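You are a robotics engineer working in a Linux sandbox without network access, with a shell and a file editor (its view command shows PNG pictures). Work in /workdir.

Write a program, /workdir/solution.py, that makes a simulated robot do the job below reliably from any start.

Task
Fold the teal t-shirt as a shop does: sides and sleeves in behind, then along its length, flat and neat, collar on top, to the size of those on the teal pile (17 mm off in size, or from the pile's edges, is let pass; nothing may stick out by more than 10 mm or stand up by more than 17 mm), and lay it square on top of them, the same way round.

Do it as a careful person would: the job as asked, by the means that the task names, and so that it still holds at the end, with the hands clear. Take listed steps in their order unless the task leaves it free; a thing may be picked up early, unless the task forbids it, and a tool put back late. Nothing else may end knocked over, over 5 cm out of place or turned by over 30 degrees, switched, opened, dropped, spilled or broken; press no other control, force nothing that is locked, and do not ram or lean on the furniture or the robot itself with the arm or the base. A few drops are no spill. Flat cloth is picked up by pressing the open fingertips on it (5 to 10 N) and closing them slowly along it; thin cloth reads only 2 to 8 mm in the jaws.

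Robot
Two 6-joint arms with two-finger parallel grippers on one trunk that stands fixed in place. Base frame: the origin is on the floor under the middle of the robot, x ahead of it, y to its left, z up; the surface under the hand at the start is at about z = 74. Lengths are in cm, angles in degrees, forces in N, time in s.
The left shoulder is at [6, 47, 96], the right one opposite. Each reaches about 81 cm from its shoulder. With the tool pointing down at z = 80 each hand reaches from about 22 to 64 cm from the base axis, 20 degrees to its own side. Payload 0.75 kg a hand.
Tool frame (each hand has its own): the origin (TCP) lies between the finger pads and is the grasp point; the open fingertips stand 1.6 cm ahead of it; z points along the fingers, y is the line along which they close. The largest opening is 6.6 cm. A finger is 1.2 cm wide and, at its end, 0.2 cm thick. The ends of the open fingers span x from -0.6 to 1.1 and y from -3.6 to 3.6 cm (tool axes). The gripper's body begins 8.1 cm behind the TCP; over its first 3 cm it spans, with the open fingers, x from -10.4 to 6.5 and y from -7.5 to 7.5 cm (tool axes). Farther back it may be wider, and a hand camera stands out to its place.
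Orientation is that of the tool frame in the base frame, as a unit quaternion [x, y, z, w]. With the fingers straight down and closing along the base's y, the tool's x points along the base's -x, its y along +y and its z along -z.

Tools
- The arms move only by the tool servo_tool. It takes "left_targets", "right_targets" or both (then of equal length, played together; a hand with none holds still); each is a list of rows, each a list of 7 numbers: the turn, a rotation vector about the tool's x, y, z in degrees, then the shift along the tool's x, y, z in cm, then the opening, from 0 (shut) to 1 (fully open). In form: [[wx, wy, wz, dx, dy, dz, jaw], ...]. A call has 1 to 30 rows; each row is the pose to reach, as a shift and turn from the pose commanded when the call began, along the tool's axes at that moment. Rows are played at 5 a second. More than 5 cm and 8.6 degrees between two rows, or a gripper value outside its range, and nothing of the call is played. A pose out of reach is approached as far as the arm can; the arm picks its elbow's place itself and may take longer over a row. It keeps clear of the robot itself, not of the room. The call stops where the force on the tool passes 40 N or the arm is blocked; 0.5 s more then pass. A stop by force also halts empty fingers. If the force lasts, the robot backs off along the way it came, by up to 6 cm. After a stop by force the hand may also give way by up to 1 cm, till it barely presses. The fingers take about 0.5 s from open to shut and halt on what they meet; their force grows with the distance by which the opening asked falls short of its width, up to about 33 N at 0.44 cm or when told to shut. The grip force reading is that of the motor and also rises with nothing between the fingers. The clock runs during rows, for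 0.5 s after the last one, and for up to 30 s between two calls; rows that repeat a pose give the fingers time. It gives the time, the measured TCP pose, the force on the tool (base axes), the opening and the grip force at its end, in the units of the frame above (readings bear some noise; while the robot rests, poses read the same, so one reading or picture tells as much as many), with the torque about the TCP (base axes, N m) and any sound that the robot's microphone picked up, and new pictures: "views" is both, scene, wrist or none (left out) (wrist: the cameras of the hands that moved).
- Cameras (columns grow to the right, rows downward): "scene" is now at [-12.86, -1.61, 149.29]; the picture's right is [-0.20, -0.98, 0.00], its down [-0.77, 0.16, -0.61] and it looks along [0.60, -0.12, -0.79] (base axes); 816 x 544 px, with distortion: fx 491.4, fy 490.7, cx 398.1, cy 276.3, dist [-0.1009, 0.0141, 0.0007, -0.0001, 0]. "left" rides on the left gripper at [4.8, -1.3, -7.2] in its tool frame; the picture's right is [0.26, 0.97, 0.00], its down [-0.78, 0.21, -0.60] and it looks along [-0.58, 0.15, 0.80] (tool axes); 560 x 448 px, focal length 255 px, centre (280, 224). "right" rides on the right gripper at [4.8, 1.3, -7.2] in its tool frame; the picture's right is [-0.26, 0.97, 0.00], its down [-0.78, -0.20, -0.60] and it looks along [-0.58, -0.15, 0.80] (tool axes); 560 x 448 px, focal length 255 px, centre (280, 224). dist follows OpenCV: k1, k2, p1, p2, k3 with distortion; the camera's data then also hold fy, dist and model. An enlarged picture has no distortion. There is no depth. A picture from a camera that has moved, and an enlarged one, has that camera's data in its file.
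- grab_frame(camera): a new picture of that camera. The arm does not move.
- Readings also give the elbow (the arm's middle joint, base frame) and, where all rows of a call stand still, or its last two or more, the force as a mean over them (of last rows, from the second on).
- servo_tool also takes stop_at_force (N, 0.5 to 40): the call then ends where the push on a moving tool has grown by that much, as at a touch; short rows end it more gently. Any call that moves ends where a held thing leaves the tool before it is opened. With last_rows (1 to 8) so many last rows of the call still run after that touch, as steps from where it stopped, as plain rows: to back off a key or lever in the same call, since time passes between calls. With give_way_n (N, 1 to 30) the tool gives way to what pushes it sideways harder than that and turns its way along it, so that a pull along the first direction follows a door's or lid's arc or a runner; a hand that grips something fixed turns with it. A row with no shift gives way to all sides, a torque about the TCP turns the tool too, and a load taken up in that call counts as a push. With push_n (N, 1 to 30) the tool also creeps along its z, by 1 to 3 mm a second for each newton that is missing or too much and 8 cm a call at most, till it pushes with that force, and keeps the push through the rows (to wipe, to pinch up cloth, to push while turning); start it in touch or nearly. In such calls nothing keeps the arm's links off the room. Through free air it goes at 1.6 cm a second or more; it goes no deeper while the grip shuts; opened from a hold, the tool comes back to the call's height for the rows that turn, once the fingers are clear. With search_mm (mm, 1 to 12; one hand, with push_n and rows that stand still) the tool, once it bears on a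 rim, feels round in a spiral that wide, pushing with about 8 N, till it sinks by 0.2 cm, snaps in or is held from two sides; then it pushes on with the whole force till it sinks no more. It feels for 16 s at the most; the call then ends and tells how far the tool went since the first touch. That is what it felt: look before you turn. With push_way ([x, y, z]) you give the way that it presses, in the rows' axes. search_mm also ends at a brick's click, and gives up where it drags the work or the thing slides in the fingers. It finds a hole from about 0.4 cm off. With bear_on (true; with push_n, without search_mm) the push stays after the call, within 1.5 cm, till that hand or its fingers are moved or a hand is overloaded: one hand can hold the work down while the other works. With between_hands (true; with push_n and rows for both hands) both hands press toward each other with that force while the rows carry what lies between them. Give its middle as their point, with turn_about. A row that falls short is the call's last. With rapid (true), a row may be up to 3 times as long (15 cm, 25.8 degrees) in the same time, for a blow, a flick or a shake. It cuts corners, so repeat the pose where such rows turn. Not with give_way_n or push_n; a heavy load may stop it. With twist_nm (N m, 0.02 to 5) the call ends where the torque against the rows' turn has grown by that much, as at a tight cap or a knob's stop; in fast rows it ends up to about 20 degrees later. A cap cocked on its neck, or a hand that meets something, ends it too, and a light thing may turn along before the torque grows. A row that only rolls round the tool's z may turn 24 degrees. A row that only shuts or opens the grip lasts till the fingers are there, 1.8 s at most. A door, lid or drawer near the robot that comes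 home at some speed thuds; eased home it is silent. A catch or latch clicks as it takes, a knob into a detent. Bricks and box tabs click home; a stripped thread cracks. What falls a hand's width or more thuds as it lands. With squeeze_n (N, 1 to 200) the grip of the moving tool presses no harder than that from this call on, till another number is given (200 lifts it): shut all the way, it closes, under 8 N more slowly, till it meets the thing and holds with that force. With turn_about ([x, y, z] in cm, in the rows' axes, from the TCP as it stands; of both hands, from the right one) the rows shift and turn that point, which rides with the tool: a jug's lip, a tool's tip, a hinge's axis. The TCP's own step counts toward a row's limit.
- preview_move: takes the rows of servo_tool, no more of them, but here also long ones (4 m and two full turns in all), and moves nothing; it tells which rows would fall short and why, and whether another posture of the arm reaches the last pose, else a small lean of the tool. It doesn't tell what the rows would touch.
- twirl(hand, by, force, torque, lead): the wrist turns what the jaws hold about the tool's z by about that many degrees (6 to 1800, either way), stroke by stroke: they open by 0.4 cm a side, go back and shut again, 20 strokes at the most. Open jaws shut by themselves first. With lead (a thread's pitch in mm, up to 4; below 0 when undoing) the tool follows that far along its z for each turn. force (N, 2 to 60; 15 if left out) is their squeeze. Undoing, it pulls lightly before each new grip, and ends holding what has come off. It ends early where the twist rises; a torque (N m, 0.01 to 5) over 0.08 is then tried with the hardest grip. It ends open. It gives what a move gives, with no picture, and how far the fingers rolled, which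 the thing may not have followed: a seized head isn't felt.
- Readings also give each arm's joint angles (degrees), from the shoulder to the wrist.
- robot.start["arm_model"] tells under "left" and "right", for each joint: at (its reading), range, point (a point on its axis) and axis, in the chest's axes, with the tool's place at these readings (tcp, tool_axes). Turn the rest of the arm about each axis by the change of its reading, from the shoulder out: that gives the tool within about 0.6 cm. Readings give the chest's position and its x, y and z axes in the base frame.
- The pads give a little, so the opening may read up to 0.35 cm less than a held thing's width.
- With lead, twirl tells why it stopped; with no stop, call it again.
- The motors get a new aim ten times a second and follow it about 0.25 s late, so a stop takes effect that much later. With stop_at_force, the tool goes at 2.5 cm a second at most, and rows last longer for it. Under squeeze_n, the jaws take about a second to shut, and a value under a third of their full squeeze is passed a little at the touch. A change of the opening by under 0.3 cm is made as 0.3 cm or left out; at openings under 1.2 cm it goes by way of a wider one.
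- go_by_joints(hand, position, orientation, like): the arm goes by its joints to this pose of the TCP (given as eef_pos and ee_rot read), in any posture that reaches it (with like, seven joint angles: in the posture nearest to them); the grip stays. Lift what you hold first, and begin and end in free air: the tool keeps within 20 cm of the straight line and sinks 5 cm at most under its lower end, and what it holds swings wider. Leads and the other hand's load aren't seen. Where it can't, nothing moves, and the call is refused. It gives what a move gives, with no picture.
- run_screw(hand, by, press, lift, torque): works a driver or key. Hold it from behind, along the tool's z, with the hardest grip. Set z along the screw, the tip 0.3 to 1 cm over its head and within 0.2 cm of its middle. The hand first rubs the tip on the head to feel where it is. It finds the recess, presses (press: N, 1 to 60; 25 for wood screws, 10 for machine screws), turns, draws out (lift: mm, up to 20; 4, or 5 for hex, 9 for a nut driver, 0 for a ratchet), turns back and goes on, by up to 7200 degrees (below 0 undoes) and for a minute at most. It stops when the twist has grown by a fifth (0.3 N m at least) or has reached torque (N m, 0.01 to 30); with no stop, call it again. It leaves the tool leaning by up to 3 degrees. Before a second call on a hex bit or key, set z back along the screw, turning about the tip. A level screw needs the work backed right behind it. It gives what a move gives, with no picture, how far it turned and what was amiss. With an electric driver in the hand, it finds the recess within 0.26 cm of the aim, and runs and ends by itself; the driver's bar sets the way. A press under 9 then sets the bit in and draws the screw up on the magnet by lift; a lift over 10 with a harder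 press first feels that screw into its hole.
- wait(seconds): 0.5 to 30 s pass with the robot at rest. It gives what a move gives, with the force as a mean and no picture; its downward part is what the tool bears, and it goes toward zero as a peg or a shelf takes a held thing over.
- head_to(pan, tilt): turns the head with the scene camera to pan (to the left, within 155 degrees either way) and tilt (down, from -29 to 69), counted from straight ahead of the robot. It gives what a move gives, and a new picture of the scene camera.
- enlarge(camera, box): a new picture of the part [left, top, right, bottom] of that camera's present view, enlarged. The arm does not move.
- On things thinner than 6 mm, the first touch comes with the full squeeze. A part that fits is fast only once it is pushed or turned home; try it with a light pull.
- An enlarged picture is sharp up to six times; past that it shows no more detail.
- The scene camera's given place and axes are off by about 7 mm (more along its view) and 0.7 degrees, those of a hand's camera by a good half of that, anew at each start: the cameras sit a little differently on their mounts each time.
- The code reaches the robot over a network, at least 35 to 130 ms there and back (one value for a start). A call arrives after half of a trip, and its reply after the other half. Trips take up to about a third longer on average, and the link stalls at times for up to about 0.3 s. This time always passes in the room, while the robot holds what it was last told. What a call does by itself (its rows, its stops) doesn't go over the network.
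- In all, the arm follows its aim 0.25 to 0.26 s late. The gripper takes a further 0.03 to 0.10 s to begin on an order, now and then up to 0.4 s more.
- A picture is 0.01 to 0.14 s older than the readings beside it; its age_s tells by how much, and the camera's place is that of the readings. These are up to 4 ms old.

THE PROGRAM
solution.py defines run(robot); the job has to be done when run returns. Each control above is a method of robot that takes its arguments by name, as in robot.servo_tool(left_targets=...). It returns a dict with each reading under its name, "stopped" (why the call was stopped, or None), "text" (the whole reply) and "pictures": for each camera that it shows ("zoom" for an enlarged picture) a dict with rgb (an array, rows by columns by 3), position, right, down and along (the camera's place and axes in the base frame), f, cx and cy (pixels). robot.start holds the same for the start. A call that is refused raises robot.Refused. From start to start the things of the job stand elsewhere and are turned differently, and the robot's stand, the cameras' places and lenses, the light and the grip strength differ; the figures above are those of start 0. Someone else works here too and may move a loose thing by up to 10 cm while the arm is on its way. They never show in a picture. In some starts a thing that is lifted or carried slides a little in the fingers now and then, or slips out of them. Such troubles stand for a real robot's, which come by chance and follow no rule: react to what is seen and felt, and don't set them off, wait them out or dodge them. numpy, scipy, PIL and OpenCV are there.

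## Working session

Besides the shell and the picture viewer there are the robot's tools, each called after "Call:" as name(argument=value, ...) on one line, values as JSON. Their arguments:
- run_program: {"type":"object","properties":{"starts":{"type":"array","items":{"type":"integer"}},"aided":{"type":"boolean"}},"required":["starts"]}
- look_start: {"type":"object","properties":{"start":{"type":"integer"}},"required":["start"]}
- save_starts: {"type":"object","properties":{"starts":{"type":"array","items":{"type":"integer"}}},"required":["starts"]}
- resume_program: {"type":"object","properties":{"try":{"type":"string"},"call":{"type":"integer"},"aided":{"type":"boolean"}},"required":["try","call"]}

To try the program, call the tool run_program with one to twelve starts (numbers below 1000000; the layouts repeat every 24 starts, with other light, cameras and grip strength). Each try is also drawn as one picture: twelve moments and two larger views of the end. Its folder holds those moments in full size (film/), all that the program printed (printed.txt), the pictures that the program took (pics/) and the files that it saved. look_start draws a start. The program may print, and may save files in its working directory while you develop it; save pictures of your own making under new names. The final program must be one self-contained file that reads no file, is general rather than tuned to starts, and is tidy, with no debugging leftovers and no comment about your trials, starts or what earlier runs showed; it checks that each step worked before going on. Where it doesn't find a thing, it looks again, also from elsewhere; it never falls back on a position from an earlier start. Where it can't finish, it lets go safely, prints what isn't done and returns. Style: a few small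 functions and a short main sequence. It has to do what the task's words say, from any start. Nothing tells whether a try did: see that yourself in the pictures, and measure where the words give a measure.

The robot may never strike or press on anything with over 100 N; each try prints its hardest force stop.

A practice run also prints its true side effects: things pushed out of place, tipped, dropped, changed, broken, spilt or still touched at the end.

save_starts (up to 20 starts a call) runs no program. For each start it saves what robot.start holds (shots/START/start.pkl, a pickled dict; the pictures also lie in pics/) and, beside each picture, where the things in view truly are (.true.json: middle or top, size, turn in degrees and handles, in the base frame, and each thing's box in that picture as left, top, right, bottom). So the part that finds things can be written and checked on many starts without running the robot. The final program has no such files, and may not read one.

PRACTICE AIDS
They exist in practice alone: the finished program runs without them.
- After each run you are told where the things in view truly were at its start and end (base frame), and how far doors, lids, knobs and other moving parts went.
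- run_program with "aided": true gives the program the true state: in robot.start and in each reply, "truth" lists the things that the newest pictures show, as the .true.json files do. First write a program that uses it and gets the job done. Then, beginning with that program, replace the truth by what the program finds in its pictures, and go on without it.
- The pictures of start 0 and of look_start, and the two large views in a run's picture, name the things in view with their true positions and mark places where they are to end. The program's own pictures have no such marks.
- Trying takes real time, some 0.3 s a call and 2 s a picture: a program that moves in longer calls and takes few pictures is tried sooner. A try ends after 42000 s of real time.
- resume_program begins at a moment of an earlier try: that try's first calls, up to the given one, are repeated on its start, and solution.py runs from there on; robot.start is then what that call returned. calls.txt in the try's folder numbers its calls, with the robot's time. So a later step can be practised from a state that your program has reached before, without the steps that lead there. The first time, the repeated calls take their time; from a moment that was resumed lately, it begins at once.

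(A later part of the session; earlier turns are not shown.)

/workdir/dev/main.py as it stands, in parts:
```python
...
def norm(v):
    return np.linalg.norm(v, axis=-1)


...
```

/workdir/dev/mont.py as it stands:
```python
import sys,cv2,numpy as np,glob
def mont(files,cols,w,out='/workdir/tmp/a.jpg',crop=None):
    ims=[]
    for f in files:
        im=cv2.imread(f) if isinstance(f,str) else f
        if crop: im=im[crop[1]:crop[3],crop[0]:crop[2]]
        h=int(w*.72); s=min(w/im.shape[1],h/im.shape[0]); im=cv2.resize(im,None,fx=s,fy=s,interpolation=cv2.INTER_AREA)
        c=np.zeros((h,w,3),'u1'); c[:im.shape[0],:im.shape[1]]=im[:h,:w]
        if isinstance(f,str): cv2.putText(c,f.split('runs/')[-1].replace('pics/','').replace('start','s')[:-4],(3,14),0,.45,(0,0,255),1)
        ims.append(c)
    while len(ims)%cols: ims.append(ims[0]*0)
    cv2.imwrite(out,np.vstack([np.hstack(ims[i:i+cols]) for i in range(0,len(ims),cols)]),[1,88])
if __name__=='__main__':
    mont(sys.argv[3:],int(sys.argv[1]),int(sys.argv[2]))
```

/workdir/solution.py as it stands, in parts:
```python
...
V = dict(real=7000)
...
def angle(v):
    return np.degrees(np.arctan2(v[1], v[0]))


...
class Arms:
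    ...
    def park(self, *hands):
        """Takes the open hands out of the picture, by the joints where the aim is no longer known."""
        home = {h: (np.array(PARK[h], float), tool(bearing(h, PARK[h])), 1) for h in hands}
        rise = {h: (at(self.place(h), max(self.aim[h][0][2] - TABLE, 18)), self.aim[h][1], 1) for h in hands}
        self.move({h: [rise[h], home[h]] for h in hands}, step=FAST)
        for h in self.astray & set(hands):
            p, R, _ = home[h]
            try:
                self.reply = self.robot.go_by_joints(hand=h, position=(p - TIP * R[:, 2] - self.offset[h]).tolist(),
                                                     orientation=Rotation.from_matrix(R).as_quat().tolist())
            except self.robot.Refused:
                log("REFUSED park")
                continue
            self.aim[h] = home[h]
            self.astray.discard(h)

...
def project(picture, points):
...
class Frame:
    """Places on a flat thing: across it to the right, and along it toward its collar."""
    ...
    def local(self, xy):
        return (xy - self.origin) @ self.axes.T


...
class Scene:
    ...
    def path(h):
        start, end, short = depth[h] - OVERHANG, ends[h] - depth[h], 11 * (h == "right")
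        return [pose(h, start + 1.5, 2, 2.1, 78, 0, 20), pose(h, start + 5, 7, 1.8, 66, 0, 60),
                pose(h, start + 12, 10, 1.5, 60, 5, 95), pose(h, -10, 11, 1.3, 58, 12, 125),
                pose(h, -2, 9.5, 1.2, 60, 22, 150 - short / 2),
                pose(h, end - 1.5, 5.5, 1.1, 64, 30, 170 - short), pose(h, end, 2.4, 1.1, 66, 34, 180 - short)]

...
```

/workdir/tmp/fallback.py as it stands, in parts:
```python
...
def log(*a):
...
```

View /workdir/tmp/b.jpg

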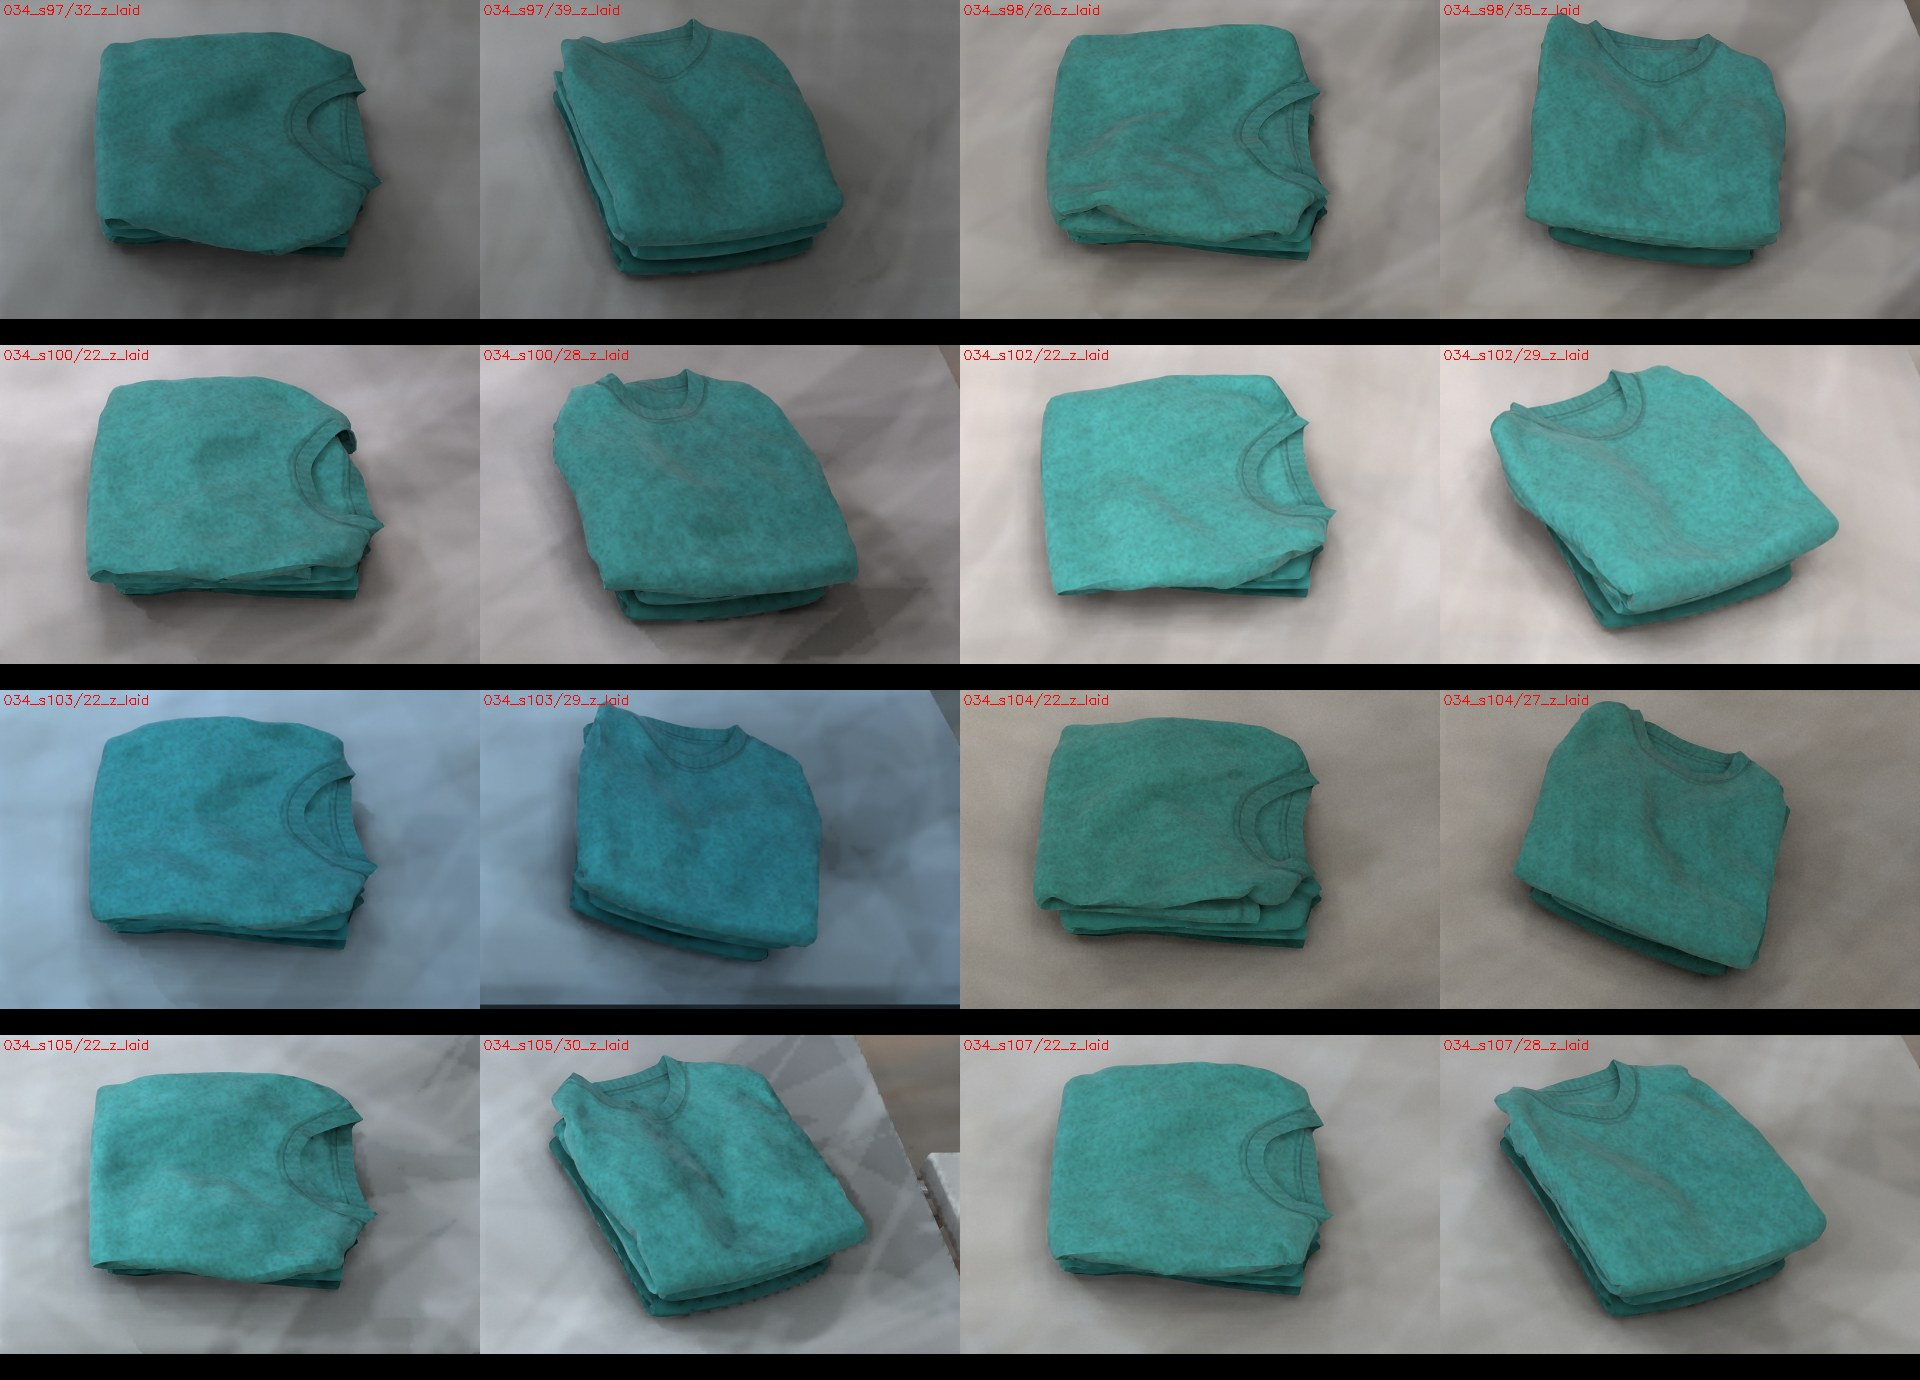

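```bash
cd /workdir; python3 dev/mont.py 6 330 $(ls runs/034_start101/*.png | grep "_start\.\|make_room\|spread") $(ls runs/034_start96/*.png | grep "_start\.\|make_room\|spread\|flat") ; cp tmp/a.jpg tmp/b.jpg;  python3 dev/mont.py 6 330 $(ls runs/034_start99/*.png | grep "_start\.\|make_room\|spread\|flat") $(ls runs/034_start106/*.png | grep "_start\.\|make_room\|spread\|flat")
```

```text
(no output)
```

View /workdir/tmp/b.jpg

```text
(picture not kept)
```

View /workdir/tmp/a.jpg

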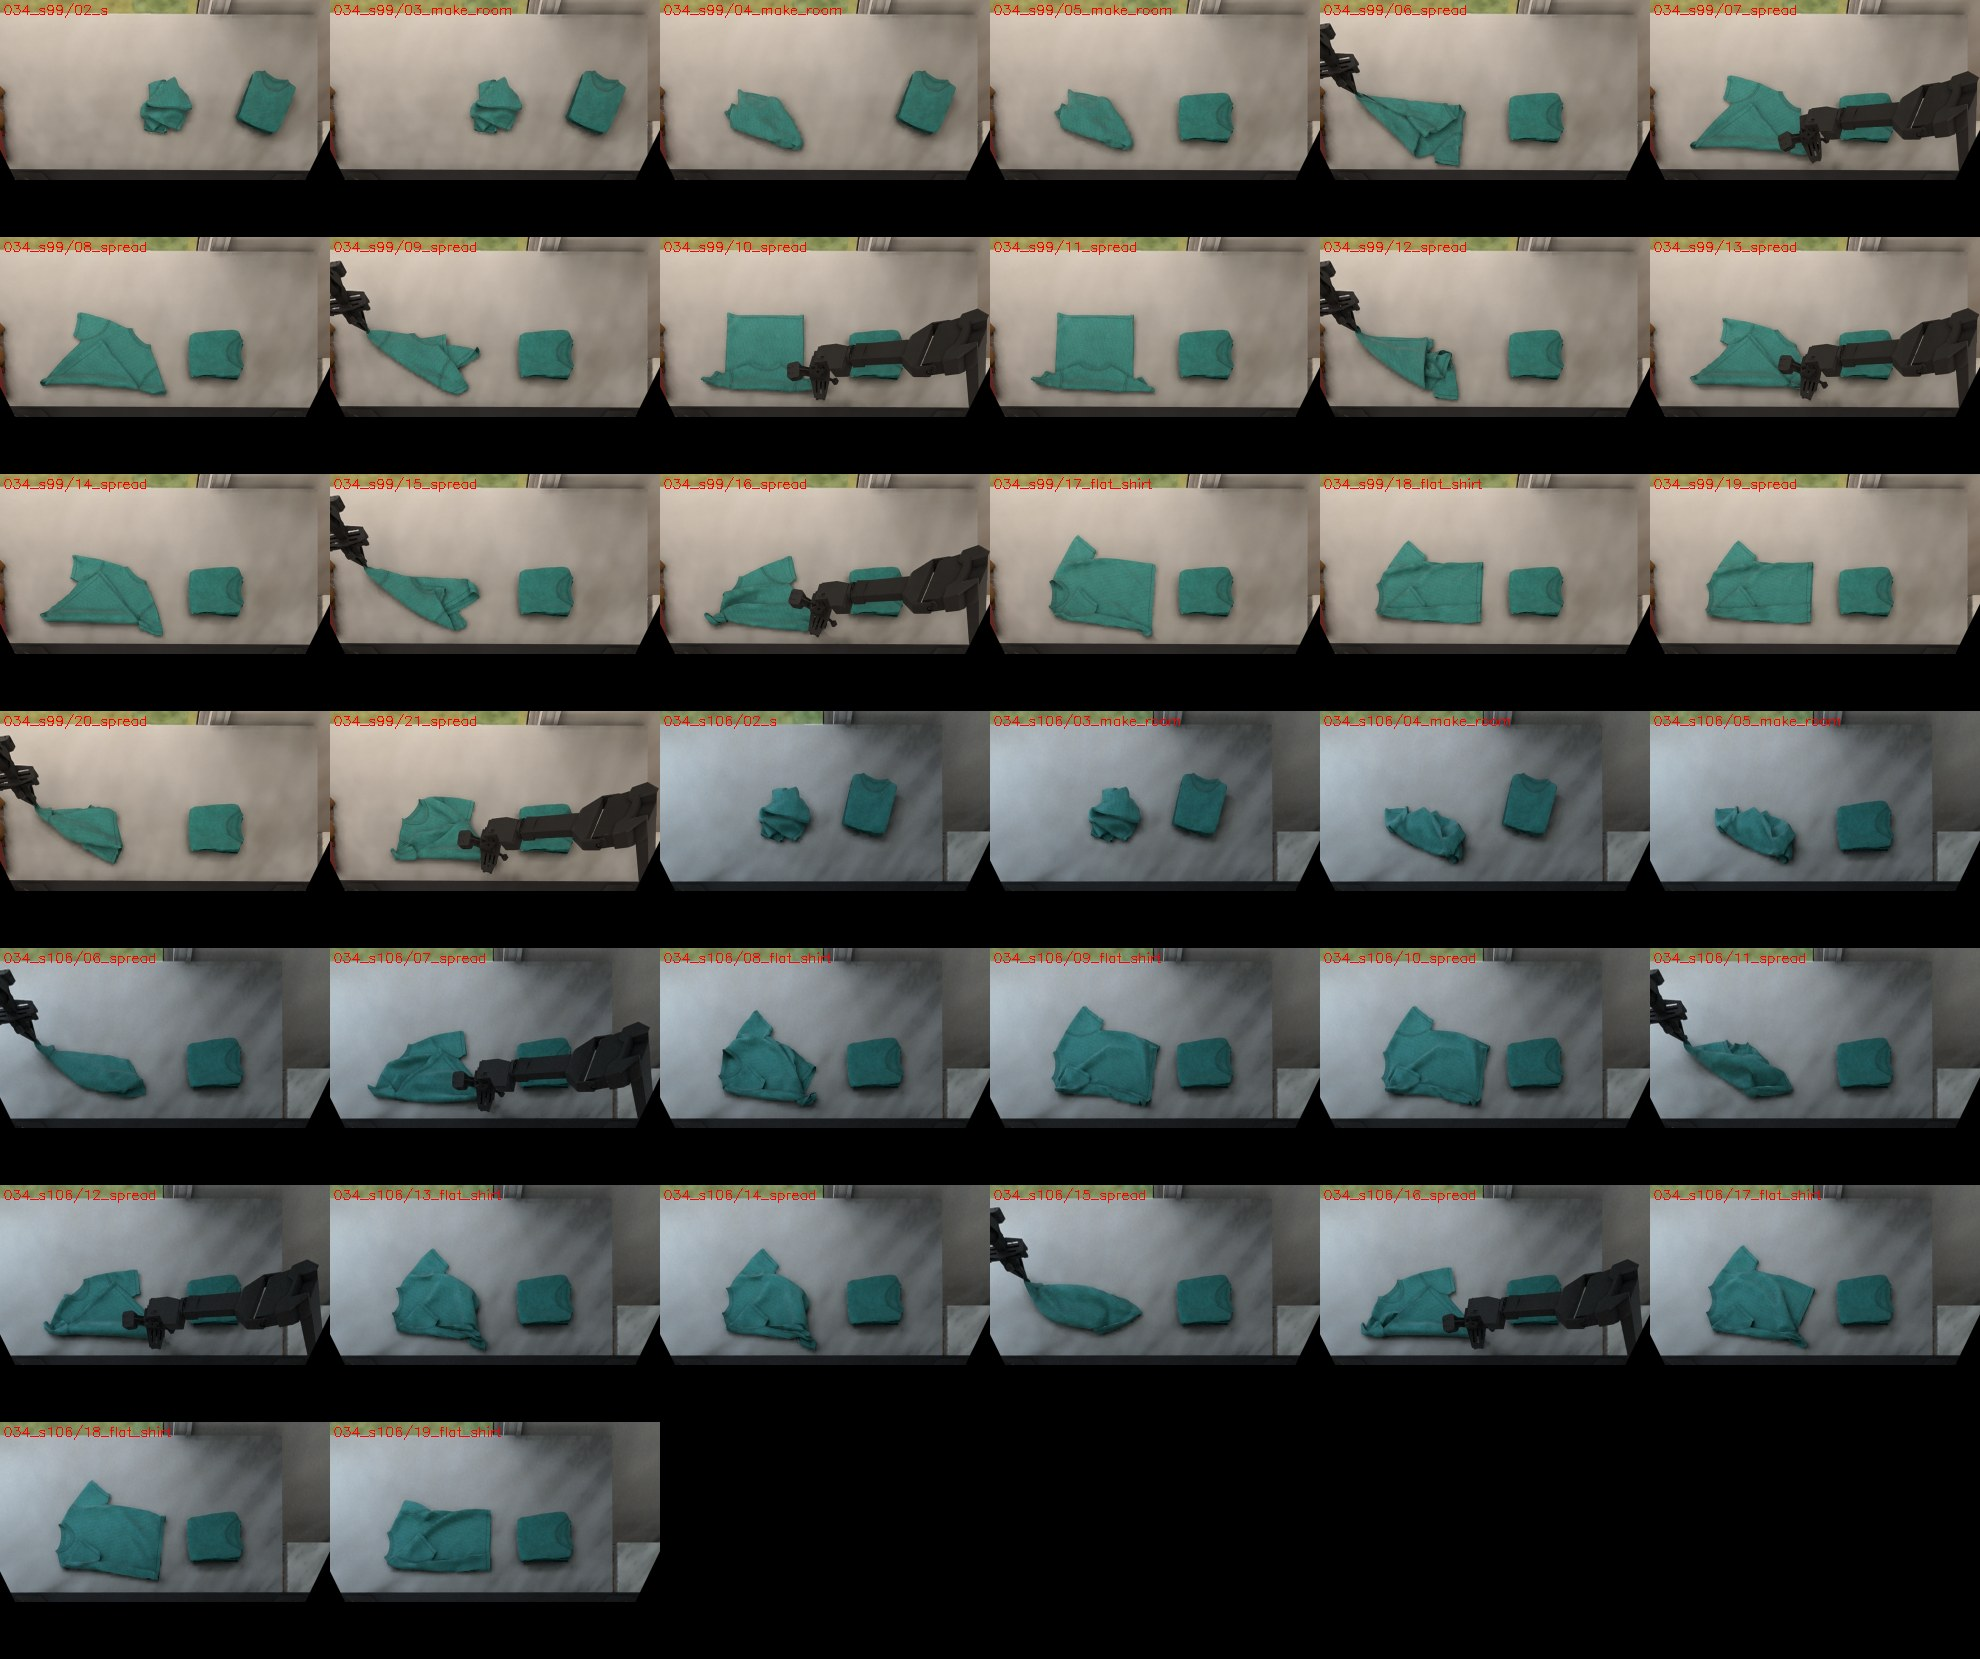

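```bash
cd /workdir; cat > dev/trans.py <<'EOF'
import glob,pickle,numpy as np,sys,re
np.set_printoptions(precision=0,suppress=True)
nm=['H0','H1','S2','S3']
for d in sorted(glob.glob('/workdir/runs/03[14]_*')+glob.glob('/workdir/runs/027_*')+sys.argv[1:]):
    out=[]
    for f in sorted(glob.glob(d+'/*.pkl')):
        if not re.search('spread|make_room',f): continue
        a=pickle.load(open(f,'rb')); o,t=a[0],a[1]
        if not t: out.append('?'); continue
        c=np.array(t['own_corners']); hold=np.linalg.norm(c[:,:2]-[52,50],axis=1)
        near=lambda p:(nm[np.linalg.norm(c[:,:2]-p,axis=1).argmin()],np.linalg.norm(c[:,:2]-p,axis=1).min())
        k=f.split('/')[-1][:2]
        if np.linalg.norm(o-[52,50],axis=1).min()<3:
            tail=o[np.linalg.norm(o-[52,50],axis=1).argmax()]
            out.append(f'\n   {k} held L={near([52,50])[0]}/{near([52,50])[1]:.0f} d={hold} tail {np.linalg.norm(tail-[52,50]):.0f} {near(tail)[0]}/{near(tail)[1]:.0f}')
        elif 'make_room' in f and k=='04':
            tail=o[np.linalg.norm(o-[31,10],axis=1).argmax()]
            out.append(f'cigar P={near([31,10])[0]}/{near([31,10])[1]:.0f} d={np.linalg.norm(c[:,:2]-[31,10],axis=1)} tail {near(tail)[0]}/{near(tail)[1]:.0f}')
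    print(d.split('/')[-1],*out)
EOF
python3 dev/trans.py
```

```text
027_start62 cigar P=H0/8 d=[ 8. 18. 34. 12.] tail S2/2 
   06 held L=S2/1 d=[50. 28.  1. 41.] tail 50 H0/1
027_start63 cigar P=S3/3 d=[ 7. 14. 19.  3.] tail S2/11 
   06 held L=S2/7 d=[44. 37.  7. 34.] tail 44 H0/3 
   09 held L=S3/4 d=[35. 46. 38.  4.] tail 45 H1/2 
   13 held L=S3/2 d=[36. 50. 46.  2.] tail 50 H1/0
027_start64 cigar P=H0/11 d=[11. 20. 35. 14.] tail S2/2 
   06 held L=S2/1 d=[50. 27.  1. 38.] tail 49 H0/1
027_start65 cigar P=S3/5 d=[ 7. 10. 36.  5.] tail S2/1 
   06 held L=S2/2 d=[44. 34.  2. 42.] tail 45 H0/3
027_start66 cigar P=S3/6 d=[ 8. 17. 35.  6.] tail S2/1 
   06 held L=S2/3 d=[48. 27.  3. 39.] tail 48 H0/1
027_start67 cigar P=S3/1 d=[ 8. 18. 34.  1.] tail S2/2
027_start68 cigar P=S3/2 d=[ 9. 18. 34.  2.] tail S2/2 
   06 held L=S2/1 d=[49. 29.  1. 42.] tail 49 H0/0 
   10 held L=S2/2 d=[50. 33.  2. 38.] tail 50 H0/1 
   14 held L=S2/1 d=[50. 26.  1. 38.] tail 49 H0/1
027_start69 cigar P=S3/2 d=[30. 37. 45.  2.] tail S2/3 
   06 held L=S2/1 d=[46. 33.  1. 43.] tail 46 H0/1 
   13 held L=S2/14 d=[43. 44. 14. 18.] tail 47 H1/5
027_start70 cigar P=S3/2 d=[12. 15. 32.  2.] tail S2/4 
   06 held L=S2/3 d=[48. 27.  3. 35.] tail 47 H0/1 
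   10 held L=S2/2 d=[48. 27.  2. 30.] tail 48 H0/1
027_start71 cigar P=S3/1 d=[14. 24. 32.  1.] tail S2/4
027_start73 cigar P=S3/6 d=[28. 41. 44.  6.] tail S2/3 
   06 held L=S2/1 d=[41. 33.  1. 43.] tail 43 H0/2
027_start74 cigar P=S3/7 d=[ 7. 34. 40.  7.] tail S2/1 
   06 held L=S2/1 d=[38. 21.  1. 40.] tail 43 H0/6 
   10 held L=S2/2 d=[43. 31.  2. 35.] tail 45 H0/3 
   14 held L=S2/2 d=[44. 25.  2. 32.] tail 46 H0/3
031_start84 cigar P=S3/3 d=[ 9. 20. 33.  3.] tail S2/2 
   06 held L=S2/1 d=[47. 29.  1. 41.] tail 47 H0/0
031_start85 cigar P=H0/5 d=[ 5.  5. 32.  7.] tail S2/1 
   06 held L=S2/1 d=[49. 28.  1. 38.] tail 49 H0/0
031_start86 cigar P=S3/7 d=[ 9. 20. 34.  7.] tail S2/2 
   06 held L=S2/1 d=[50. 28.  1. 36.] tail 50 H0/0
031_start87 cigar P=S3/8 d=[10. 16. 34.  8.] tail S2/1 
   06 held L=S2/1 d=[48. 28.  1. 35.] tail 47 H0/1 
   10 held L=S2/2 d=[51. 30.  2. 36.] tail 50 H0/0
031_start88 cigar P=S3/2 d=[10. 13. 31.  2.] tail S2/2 
   06 held L=S2/2 d=[48. 31.  2. 42.] tail 48 H0/0
031_start89 cigar P=S3/6 d=[ 9. 12. 37.  6.] tail S2/1 
   06 held L=S2/1 d=[47. 30.  1. 41.] tail 47 H0/1
031_start90 cigar P=S3/10 d=[11. 14. 33. 10.] tail S2/2 
   06 held L=S2/2 d=[47. 31.  2. 41.] tail 48 H0/1
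031_start91 cigar P=S3/3 d=[ 9. 16. 33.  3.] tail S2/2 
   06 held L=S2/2 d=[47. 34.  2. 40.] tail 48 H0/1
031_start92 cigar P=S3/2 d=[ 7. 33. 32.  2.] tail S2/3 
   06 held L=S2/2 d=[44. 22.  2. 38.] tail 44 H0/0 
   09 held L=S3/2 d=[34. 45. 43.  2.] tail 46 H1/1
031_start93 cigar P=H0/11 d=[11. 18. 34. 11.] tail S2/2 
   06 held L=S2/1 d=[51. 26.  1. 39.] tail 51 H0/0
031_start94 cigar P=S3/2 d=[12. 17. 35.  2.] tail S2/1 
   06 held L=S2/2 d=[45. 29.  2. 37.] tail 46 H0/3
031_start95 cigar P=S3/2 d=[11. 19. 21.  2.] tail S2/10 
   06 held L=S2/3 d=[46. 27.  3. 25.] tail 46 H0/1 
   10 held L=S2/6 d=[46. 32.  6. 25.] tail 46 H0/1
034_start100 cigar P=S3/3 d=[ 8. 18. 33.  3.] tail S2/1 
   06 held L=S2/2 d=[49. 34.  2. 39.] tail 49 H0/0
034_start101 cigar P=S3/3 d=[ 9. 31. 34.  3.] tail S2/2 
   06 held L=S2/1 d=[44. 34.  1. 47.] tail 48 S3/1 
   09 held L=H1/2 d=[28.  2. 31. 47.] tail 48 S3/1 
   12 held L=S2/2 d=[45. 34.  2. 47.] tail 48 S3/1 
   15 held L=H0/3 d=[ 3. 27. 47. 35.] tail 47 S2/1 
   18 held L=S3/4 d=[30. 41. 43.  4.] tail 43 S2/1 
   21 held L=H1/7 d=[21.  7. 35. 39.] tail 40 S3/1 
   22 held L=H1/7 d=[20.  7. 35. 39.] tail 40 S3/1 
   23 held L=H0/2 d=[ 2. 25. 44. 35.] tail 45 S3/15
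034_start102 cigar P=S3/8 d=[27. 35. 41.  8.] tail S2/3 
   06 held L=S2/1 d=[45. 24.  1. 40.] tail 45 H0/1
034_start103 cigar P=S3/4 d=[ 8. 28. 38.  4.] tail S2/3 
   06 held L=S2/1 d=[51. 32.  1. 42.] tail 50 H0/0
034_start104 cigar P=S3/7 d=[ 8. 13. 36.  7.] tail S2/1 
   06 held L=S2/2 d=[49. 31.  2. 43.] tail 48 H0/0
034_start105 cigar P=S3/2 d=[11. 22. 37.  2.] tail S2/1 
   06 held L=S2/2 d=[48. 30.  2. 41.] tail 48 H0/1
034_start106 cigar P=S3/2 d=[10. 21. 34.  2.] tail S2/2 
   06 held L=S2/1 d=[48. 30.  1. 42.] tail 48 H0/1 
   11 held L=S3/2 d=[30. 46. 29.  2.] tail 46 H1/1 
   15 held L=S3/2 d=[27. 48. 35.  2.] tail 48 H1/1
034_start107 cigar P=S3/2 d=[11. 22. 36.  2.] tail S2/2 
   06 held L=S2/1 d=[49. 30.  1. 43.] tail 49 H0/0
034_start96 cigar P=S3/1 d=[12. 21. 23.  1.] tail S2/10 
   06 held L=S2/6 d=[47. 27.  6. 29.] tail 47 H0/1 
   10 held L=S2/2 d=[43. 27.  2. 24.] tail 44 H0/2 
   13 held L=S3/2 d=[26. 25. 29.  2.] tail 36 S2/7 
   14 held L=S3/1 d=[26. 25. 29.  1.] tail 36 S2/7 
   15 held L=S3/1 d=[27. 34. 44.  1.] tail 44 S2/1 
   18 held L=H1/2 d=[24.  2. 34. 46.] tail 47 S3/1 
   21 held L=S2/2 d=[48. 33.  2. 46.] tail 48 H0/1
034_start97 cigar P=S3/5 d=[25. 38. 44.  5.] tail S2/1 
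   06 held L=S2/2 d=[49. 34.  2. 43.] tail 48 H0/0 
   11 held L=S3/2 d=[31. 41. 32.  2.] tail 42 H1/3 
   16 held L=S2/1 d=[47. 31.  1. 40.] tail 47 H0/3
034_start98 cigar P=S3/8 d=[25. 37. 38.  8.] tail S2/1 
   06 held L=S2/1 d=[47. 34.  1. 43.] tail 47 H0/1 
   10 held L=S2/1 d=[41. 28.  1. 37.] tail 46 H0/5
034_start99 cigar P=S3/9 d=[13. 33. 31.  9.] tail H1/1 
   06 held L=H1/1 d=[28.  1. 34. 50.] tail 50 S3/1 
   09 held L=S2/2 d=[46. 32.  2. 46.] tail 47 S3/1 
   12 held L=H1/1 d=[29.  1. 30. 49.] tail 49 S3/0 
   15 held L=S2/1 d=[46. 33.  1. 46.] tail 47 H0/0 
   20 held L=S3/2 d=[31. 38. 31.  2.] tail 39 H1/5
```

```bash
cd /workdir; cat > dev/crop.py <<'EOF'
import sys,cv2,numpy as np,pickle
cols,W=int(sys.argv[1]),int(sys.argv[2]); ims=[]
for f in sys.argv[3:]:
    im=cv2.imread(f)[220:740,90:790]; im=np.clip(im*(150/np.percentile(im[...,1],30)).clip(1,2),0,255).astype('u1'); im=cv2.resize(im,(W,W*52//70),interpolation=cv2.INTER_AREA)
    try: a=int(cv2.contourArea(np.float32(pickle.load(open(f[:-3]+'pkl','rb'))[0])))
    except Exception: a=''
    cv2.putText(im,f.replace('runs/','').replace('start','s')[:16]+f' {a}',(3,14),0,.5,(0,0,255),1); ims.append(im)
ims+=[ims[0]*0]*(-len(ims)%cols); cv2.imwrite('/workdir/tmp/a.jpg',np.vstack([np.hstack(ims[i:i+cols]) for i in range(0,len(ims),cols)]))
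EOF
python3 dev/crop.py 6 325 runs/034_start{97,98}/*flat_shirt.png runs/034_start98/0[67]_spread.png runs/034_start{99,100,102,103,104,105,107}/*flat_shirt.png runs/034_start106/1[89]*flat_shirt.png
```

```text
(no output)
```

View /workdir/tmp/a.jpg

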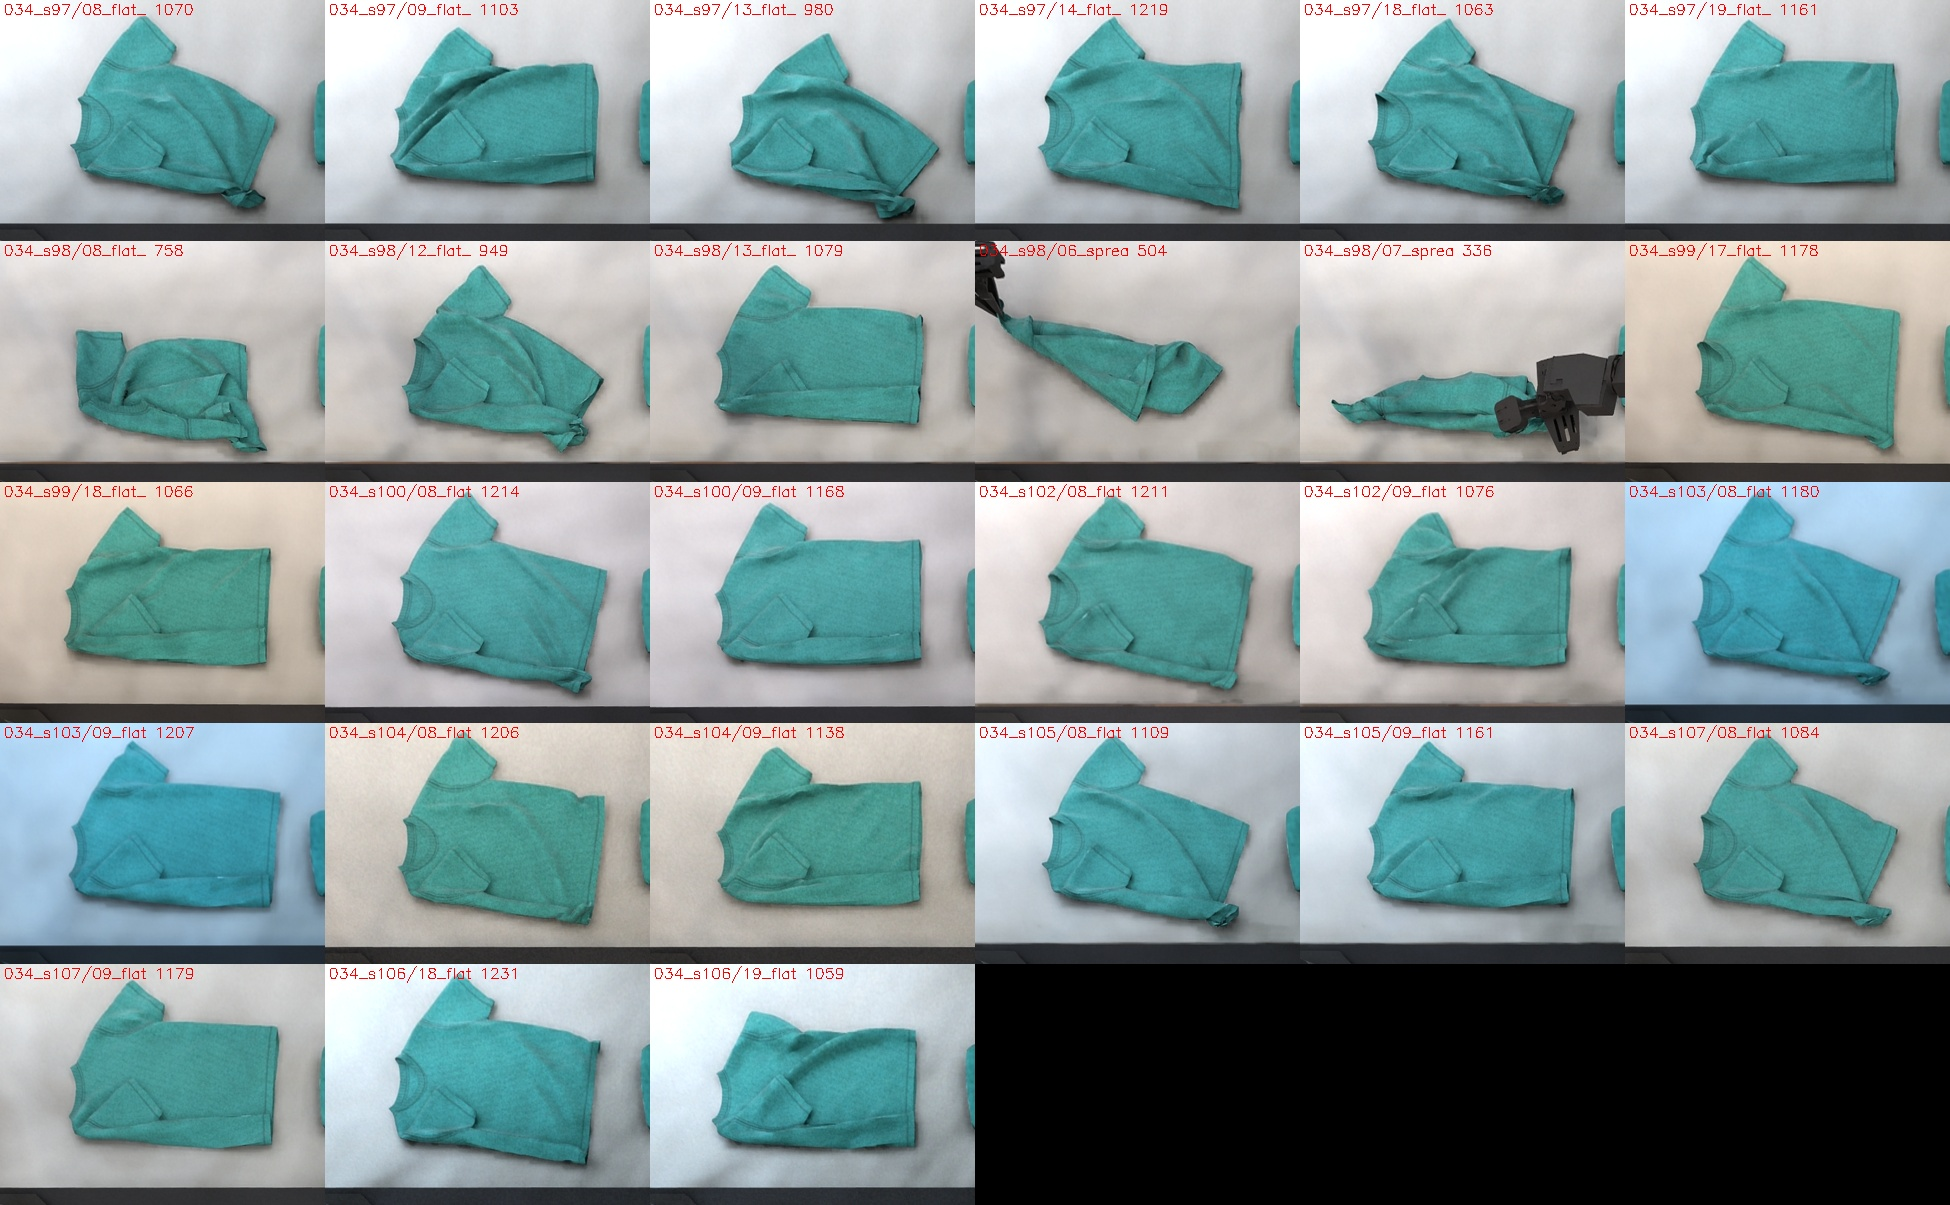

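```bash
cd /workdir; python3 - <<'EOF'
import glob,re
for d in sorted(glob.glob('runs/034_start*')):
    L=open(d+'/log.txt').read().split('\n')
    for i,l in enumerate(L):
        if 'span 39.3' in l:
            fl=[x for x in L[i:i+25] if '] flat' in x]
            print(d[-8:],l,'->',fl[0][fl[0].index('] [')+2:][:75] if fl else '')
            for x in L[i+1:i+3]: print('     ',re.sub(r' T\[.*?\]| g\d+| lean\d+','',x)[:200])
EOF
grep -h -B1 "\] diag" runs/03[14]_start*/log.txt | grep -v "^--" | paste - - | sed 's/.*area/area/' | awk '{print $2,$NF,$(NF-1)}' | cut -c1-30 | sort -n | paste - - - -; ls runs/034_start97/film
```

```text
start100 [3498|156] span 39.3 37.8780714126616 -> [90.2  90.49 90.26  1.    0.97  1.  ] [ 0.33 -0.24] face 0.014 umin -9.9 Tr
        t=159.3 | l [77.1 34.4 41. ] e[-0.2  0.  -0.6] F[-10   1  -4] o0.31 | r [65. -3. 41.] e[-0.2  0.2  0.2] F[-8 -6 -3] o0.20
        t=163.5 | l [33.8 39.5  1.5] e[ 0.6 -0.5  0.4] F[1 0 2] o0.31 | r [26.   1.   1.5] e[0.5 0.3 0.9] F[0 3 1] o0.20
start102 [3388|177] span 39.3 37.48739119068729 -> [84.02 89.72 62.8   1.    0.97  0.93] [2.   1.45] face 0.007 umin -8.6 True
        t=180.6 | l [77.1 34.4 41. ] e[-0.3 -0.6 -0.6] F[-8  1 -3] o0.33 | r [65. -3. 41.] e[-0.1  0.3 -1.5] F[-7 -7 -3] o0.22 stops so far: 1, the hardest at 40 N
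        t=185.0 | l [33.8 39.5  1.5] e[ 0.9 -0.3  0.1] F[1 0 2] o0.32 | r [26.   1.   1.5] e[-0.1 -0.  -0.2] F[1 1 2] o0.22 stops so far: 1, the hardest at 40 N
start103 [3572|166] span 39.3 37.2669735747264 -> [85.84 83.65 82.51  0.98  1.    1.  ] [ 0.01 -1.24] face 0.008 umin -10.3 T
        t=169.7 | l [77.1 34.4 41. ] e[-0.1  0.  -0.4] F[-10   1  -5] o0.35 | r [65. -3. 41.] e[-0.3  0.1 -0.3] F[-7 -6 -2] o0.23
        t=173.9 | l [33.8 39.5  1.5] e[ 0.6 -0.4  0.5] F[2 0 2] o0.34 | r [26.   1.   1.5] e[0.4 0.4 0.5] F[0 2 2] o0.23
start104 [3759|165] span 39.3 36.99316984666271 -> [89.21 91.6  86.64  0.98  1.    0.97] [0.69 0.43] face 0.011 umin -9.8 True
        t=168.1 | l [77.1 34.4 41. ] e[-0.2  0.2 -0.3] F[-9  1 -4] o0.43 | r [65. -3. 41.] e[-0.  -0.1  0. ] F[-7 -7 -3] o0.21
        t=172.3 | l [33.8 39.5  1.5] e[ 0.4 -0.4  0.6] F[ 1 -1  3] o0.43 | r [26.   1.   1.5] e[0.6 0.1 0.6] F[0 2 1] o0.21
start105 [3360|164] span 39.3 36.84110132263843 -> [86.57 88.19 83.98  1.    0.97  1.  ] [ 0.29 -0.04] face 0.013 umin -10.2 T
        t=167.1 | l [77.1 34.4 41. ] e[-0.1 -0.3 -0.4] F[-11   1  -3] o0.29 | r [65. -3. 41.] e[-0.4 -0.  -0.1] F[-8 -7 -3] o0.19
        t=171.3 | l [33.8 39.5  1.5] e[ 0.7 -0.1  0.5] F[2 0 3] o0.27 | r [26.   1.   1.5] e[0.4 0.4 0.9] F[0 2 2] o0.18
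start106 [6938|327] span 39.3 37.495822351662895 -> [84.96 89.41 98.12  1.    1.    0.97] [2.32 1.81] face 0.007 umin -9.3 True
        t=330.5 | l [77.1 34.4 41. ] e[-0.2 -0.2 -0. ] F[-11   1  -4] o0.39 | r [65. -3. 41.] e[-0.2  0.  -0.2] F[-7 -6 -3] o0.23
        t=334.7 | l [33.8 39.5  1.5] e[ 0.6 -0.3  0.5] F[ 1 -1  2] o0.39 | r [26.   1.   1.5] e[0.3 0.5 1. ] F[1 3 0] o0.20
start107 [3601|185] span 39.3 36.23217135738848 -> [86.9  87.66 83.96  0.98  1.    0.97] [ 0.5  -0.48] face 0.008 umin -10.2 T
        t=188.4 | l [77.1 34.4 41. ] e[-0.3  0.2 -0.3] F[-10   1  -4] o0.34 | r [65. -3. 41.] e[-0.3  0.3 -0.2] F[-8 -5 -3] o0.22
        t=192.6 | l [33.8 39.5  1.5] e[ 0.6 -0.6  0.5] F[2 0 2] o0.31 | r [26.   1.   1.5] e[0.3 0.4 0.6] F[1 2 1] o0.19
_start97 [3242|162] span 39.3 37.17678425571335 -> [83.82 97.04 82.69  1.    1.    1.  ] [3.75 2.48] face 0.018 umin -8.5 True
        t=165.1 | l [77.1 34.4 41. ] e[ 0.  -0.3 -0.4] F[-11   1  -4] o0.40 | r [65. -3. 41.] e[-0.2  0.1 -0.1] F[-9 -6 -3] o0.23
        t=169.3 | l [33.8 39.5  1.5] e[ 0.6 -0.3  0.5] F[2 1 2] o0.40 | r [26.   1.   1.5] e[0.5 0.3 0.9] F[1 3 2] o0.23
_start97 [7348|355] span 39.3 36.476251701474006 -> [88.37 93.68 87.2   0.98  1.    1.  ] [0.66 0.01] face 0.011 umin -9.8 True
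        t=358.5 | l [77.1 34.4 41. ] e[-0.4 -0.3 -0.5] F[-11   0  -3] o0.32 | r [65. -3. 41.] e[-0.3  0.1 -0.2] F[-8 -5 -3] o0.23
        t=362.7 | l [33.8 39.5  1.5] e[ 0.7 -0.4  0.6] F[2 1 3] o0.32 | r [26.   1.   1.5] e[0.5 0.5 0.7] F[0 2 2] o0.21
_start98 [5522|247] span 39.3 35.58912049997281 -> [88.35 85.82 83.68  0.95  1.    1.  ] [-1.71 -0.69] face 0.012 umin -8.8 Tr
        t=250.4 | l [77.1 34.4 41. ] e[-0.3 -0.4 -0.3] F[-10   1  -3] o0.33 | r [65. -3. 41.] e[-0.4  0.   0. ] F[-7 -6 -2] o0.22
        t=254.7 | l [33.8 39.5  1.5] e[ 0.5 -0.3  0.4] F[2 0 1] o0.33 | r [26.   1.   1.5] e[0.4 0.5 0.8] F[2 1 2] o0.22
_start99 [6117|306] span 39.3 37.23224003997103 -> [87.69 89.82 82.87  0.88  1.    1.  ] [-0.    0.43] face 0.010 umin -9.0 Tr
        t=309.2 | l [77.1 34.4 41. ] e[-0.2 -0.1 -0.4] F[-9  0 -4] o0.36 | r [65. -3. 41.] e[-0.4  0.5 -0.1] F[-6 -5 -4] o0.22
        t=313.7 | l [33.8 39.5  1.5] e[ 0.4 -0.5  0.5] F[ 1 -1  3] o0.36 | r [26.   1.   1.5] e[ 0.4 -0.   0.5] F[1 0 1] o0.22
336 0.7926829268292683 30.0745	480 0.6097560975609756 38.6067	577 0.573170731707317 49.32736	618 0.5853658536585366 43.9494
646 0.7926829268292683 53.3652	673 0.36585365853658536 64.203	673 0.6707317073170732 53.7214	674 0.6829268292682927 23.4034
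704 0.7682926829268293 43.8669	711 0.3170731707317073 25.9884	736 0.9878048780487805 48.6959	745 0.43902439024390244 27.829
754 0.8902439024390244 36.9882	783 0.8536585365853658 37.7495	785 1.0 41.75148600154565	786 0.24390243902439024 22.344
788 0.9878048780487805 39.4243	803 1.0 38.187304939473805	804 0.9878048780487805 41.6314	808 0.21951219512195122 36.330
813 0.9878048780487805 37.7652	820 0.4024390243902439 55.7600	825 0.9878048780487805 34.8834	827 0.9878048780487805 36.5366
828 0.9146341463414634 42.5793	835 0.9634146341463414 42.0026	838 1.0 39.45825390814291	847 0.9878048780487805 38.2039
862 0.975609756097561 38.38775	868 0.9878048780487805 39.3159	868 0.9878048780487805 41.1870	868 1.0 39.994264386525074
870 0.9878048780487805 38.0479	874 0.9878048780487805 36.0565	881 0.975609756097561 42.36062	885 1.0 36.311035362495275
893 1.0 41.08712934669383	900 1.0 41.20110366959334	929 1.0 39.95696057654093	936 0.6829268292682927 27.4384
946 0.9878048780487805 36.5460	979 0.7439024390243902 25.3593	986 0.7926829268292683 27.1572	987 0.7560975609756098 23.6603
1022 0.7682926829268293 26.831			
00_0s.png
01_21s.png
02_54s.png
03_76s.png
04_104s.png
05_135s.png
06_182s.png
07_231s.png
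08_288s.png
09_363s.png
10_475s.png
11_563s.png
```

```bash
cd /workdir; cat > dev/stereo.py <<'EOF'
import sys,glob,pickle,cv2,numpy as np,os
os.chdir('/workdir/tmp'); sys.path.insert(0,'/workdir')
from solution import project,Frame,angle,norm
from scipy.optimize import minimize
S=12; u,v=np.meshgrid(np.arange(-13,13,1/S),np.arange(14,-14,-1/S))
def load(f):
    cam,t,o,h,_=pickle.load(open(f,'rb')); im=cv2.imread(f[:-3]+'png'); g=np.log(im[...,1].astype('f4')+5)
    return cam,np.array(t['own_corners']+[t['neck']])[:,:2],Frame(o,h),g,im,t['top_z']
def warp(V,F,z,src=3):
    p=project(V[0],np.dstack([F(np.dstack([u,v])),u*0+z])).astype('f4'); return cv2.remap(V[src],p[...,0],p[...,1],cv2.INTER_LINEAR)
def hp(a): a=cv2.GaussianBlur(a,(0,0),1)-cv2.GaussianBlur(a,(0,0),4); return a/np.sqrt(cv2.GaussianBlur(a*a,(0,0),6)+1e-6)
outs=[]
for d in sys.argv[1:]:
    fs=sorted(glob.glob(d+'/*z_laid.pkl'))[2:]; Vs=[load(f) for f in fs]; A=Vs[0]; FA=A[2]; loc=FA.local(A[1]); Fs=[FA]
    for B in Vs[1:]:
        a,b=(loc-loc.mean(0))@[1,1j],(B[1]-B[1].mean(0))@[1,1j]; F=Frame((0,0),90+np.degrees(np.angle(np.sum(b*a.conj())))); Fs.append(Frame(B[1].mean(0)-F(loc.mean(0)),F.heading))
    zs=np.arange(77.5,83.6,.15); ref=[hp(warp(A,FA,z)) for z in zs]; vol=0; m=(abs(u)<8)&(abs(v)<9)
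    for B,F in list(zip(Vs,Fs))[1:4]:
        ws=[hp(warp(B,F,z)) for z in zs]; e=(F.local(B[0]['position'][:2])-FA.local(A[0]['position'][:2])); e=e/norm(e); best=None
        for s in np.arange(-6,7,1.5):
            M=np.float32([[1,0,-e[1]*s],[0,1,-e[0]*s]]); c=np.array([cv2.GaussianBlur(r*cv2.warpAffine(w,M,w.shape[::-1]),(0,0),8) for r,w in zip(ref,ws)]); q=c.max(0)[m].mean()
            if best is None or q>best[0]: best=q,c
        k=best[1].argmax(0)
        if np.isscalar(vol): vol=best[1]; k0=k
        else: vol=vol+np.roll(best[1],int(np.median((k0-k)[m])),0)
    H=zs[vol.argmax(0)]; H=cv2.medianBlur(H.astype('f4'),5); ok=vol.max(0)>.35*np.median(vol.max(0)[m])+.3*np.median(vol.max(0)[m]); mm=ok&(abs(u)<8.5)&(abs(v)<10)
    H+=A[5]-np.percentile(H[mm],99); print(d[-12:],'top',A[5],'median',np.median(H[mm]).round(2),'p10/90',np.percentile(H[mm],[10,90]).round(1))
    c=cv2.applyColorMap(np.uint8(np.clip((H-79.5)/3*255,0,255)),cv2.COLORMAP_JET); c[~ok]=0; t=warp(A,FA,81,4)
    for k in range(-10,11,5):
        for im in (c,t): cv2.line(im,((k+13)*S,0),((k+13)*S,6),(255,255,255)); cv2.line(im,(0,(14-k)*S),(6,(14-k)*S),(255,255,255))
    cv2.putText(t,d[-8:],(3,20),0,.5,(0,0,255)); outs.append(np.vstack([t,c]))
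outs+=[outs[0]*0]*(-len(outs)%4); cv2.imwrite('a.jpg',np.vstack([np.hstack(outs[i:i+4]) for i in range(0,len(outs),4)]))
EOF
time python3 dev/stereo.py /workdir/runs/034_start{97,98,100,102,103,104,105,107}
```

```text
/034_start97 top 81.8 median 80.75 p10/90 [79.9 81.7]
/034_start98 top 82.6 median 80.95 p10/90 [79.8 82. ]
034_start100 top 81.7 median 80.5 p10/90 [79.9 81.4]
034_start102 top 81.9 median 80.55 p10/90 [79.2 81.5]
034_start103 top 82.1 median 80.45 p10/90 [79.4 81.7]
034_start104 top 81.8 median 80.6 p10/90 [79.7 81.5]
034_start105 top 81.8 median 76.7 p10/90 [76.  80.6]
034_start107 top 81.9 median 80.55 p10/90 [80.  81.8]
real	0m27.698s
user	0m30.054s
sys	0m4.130s
```

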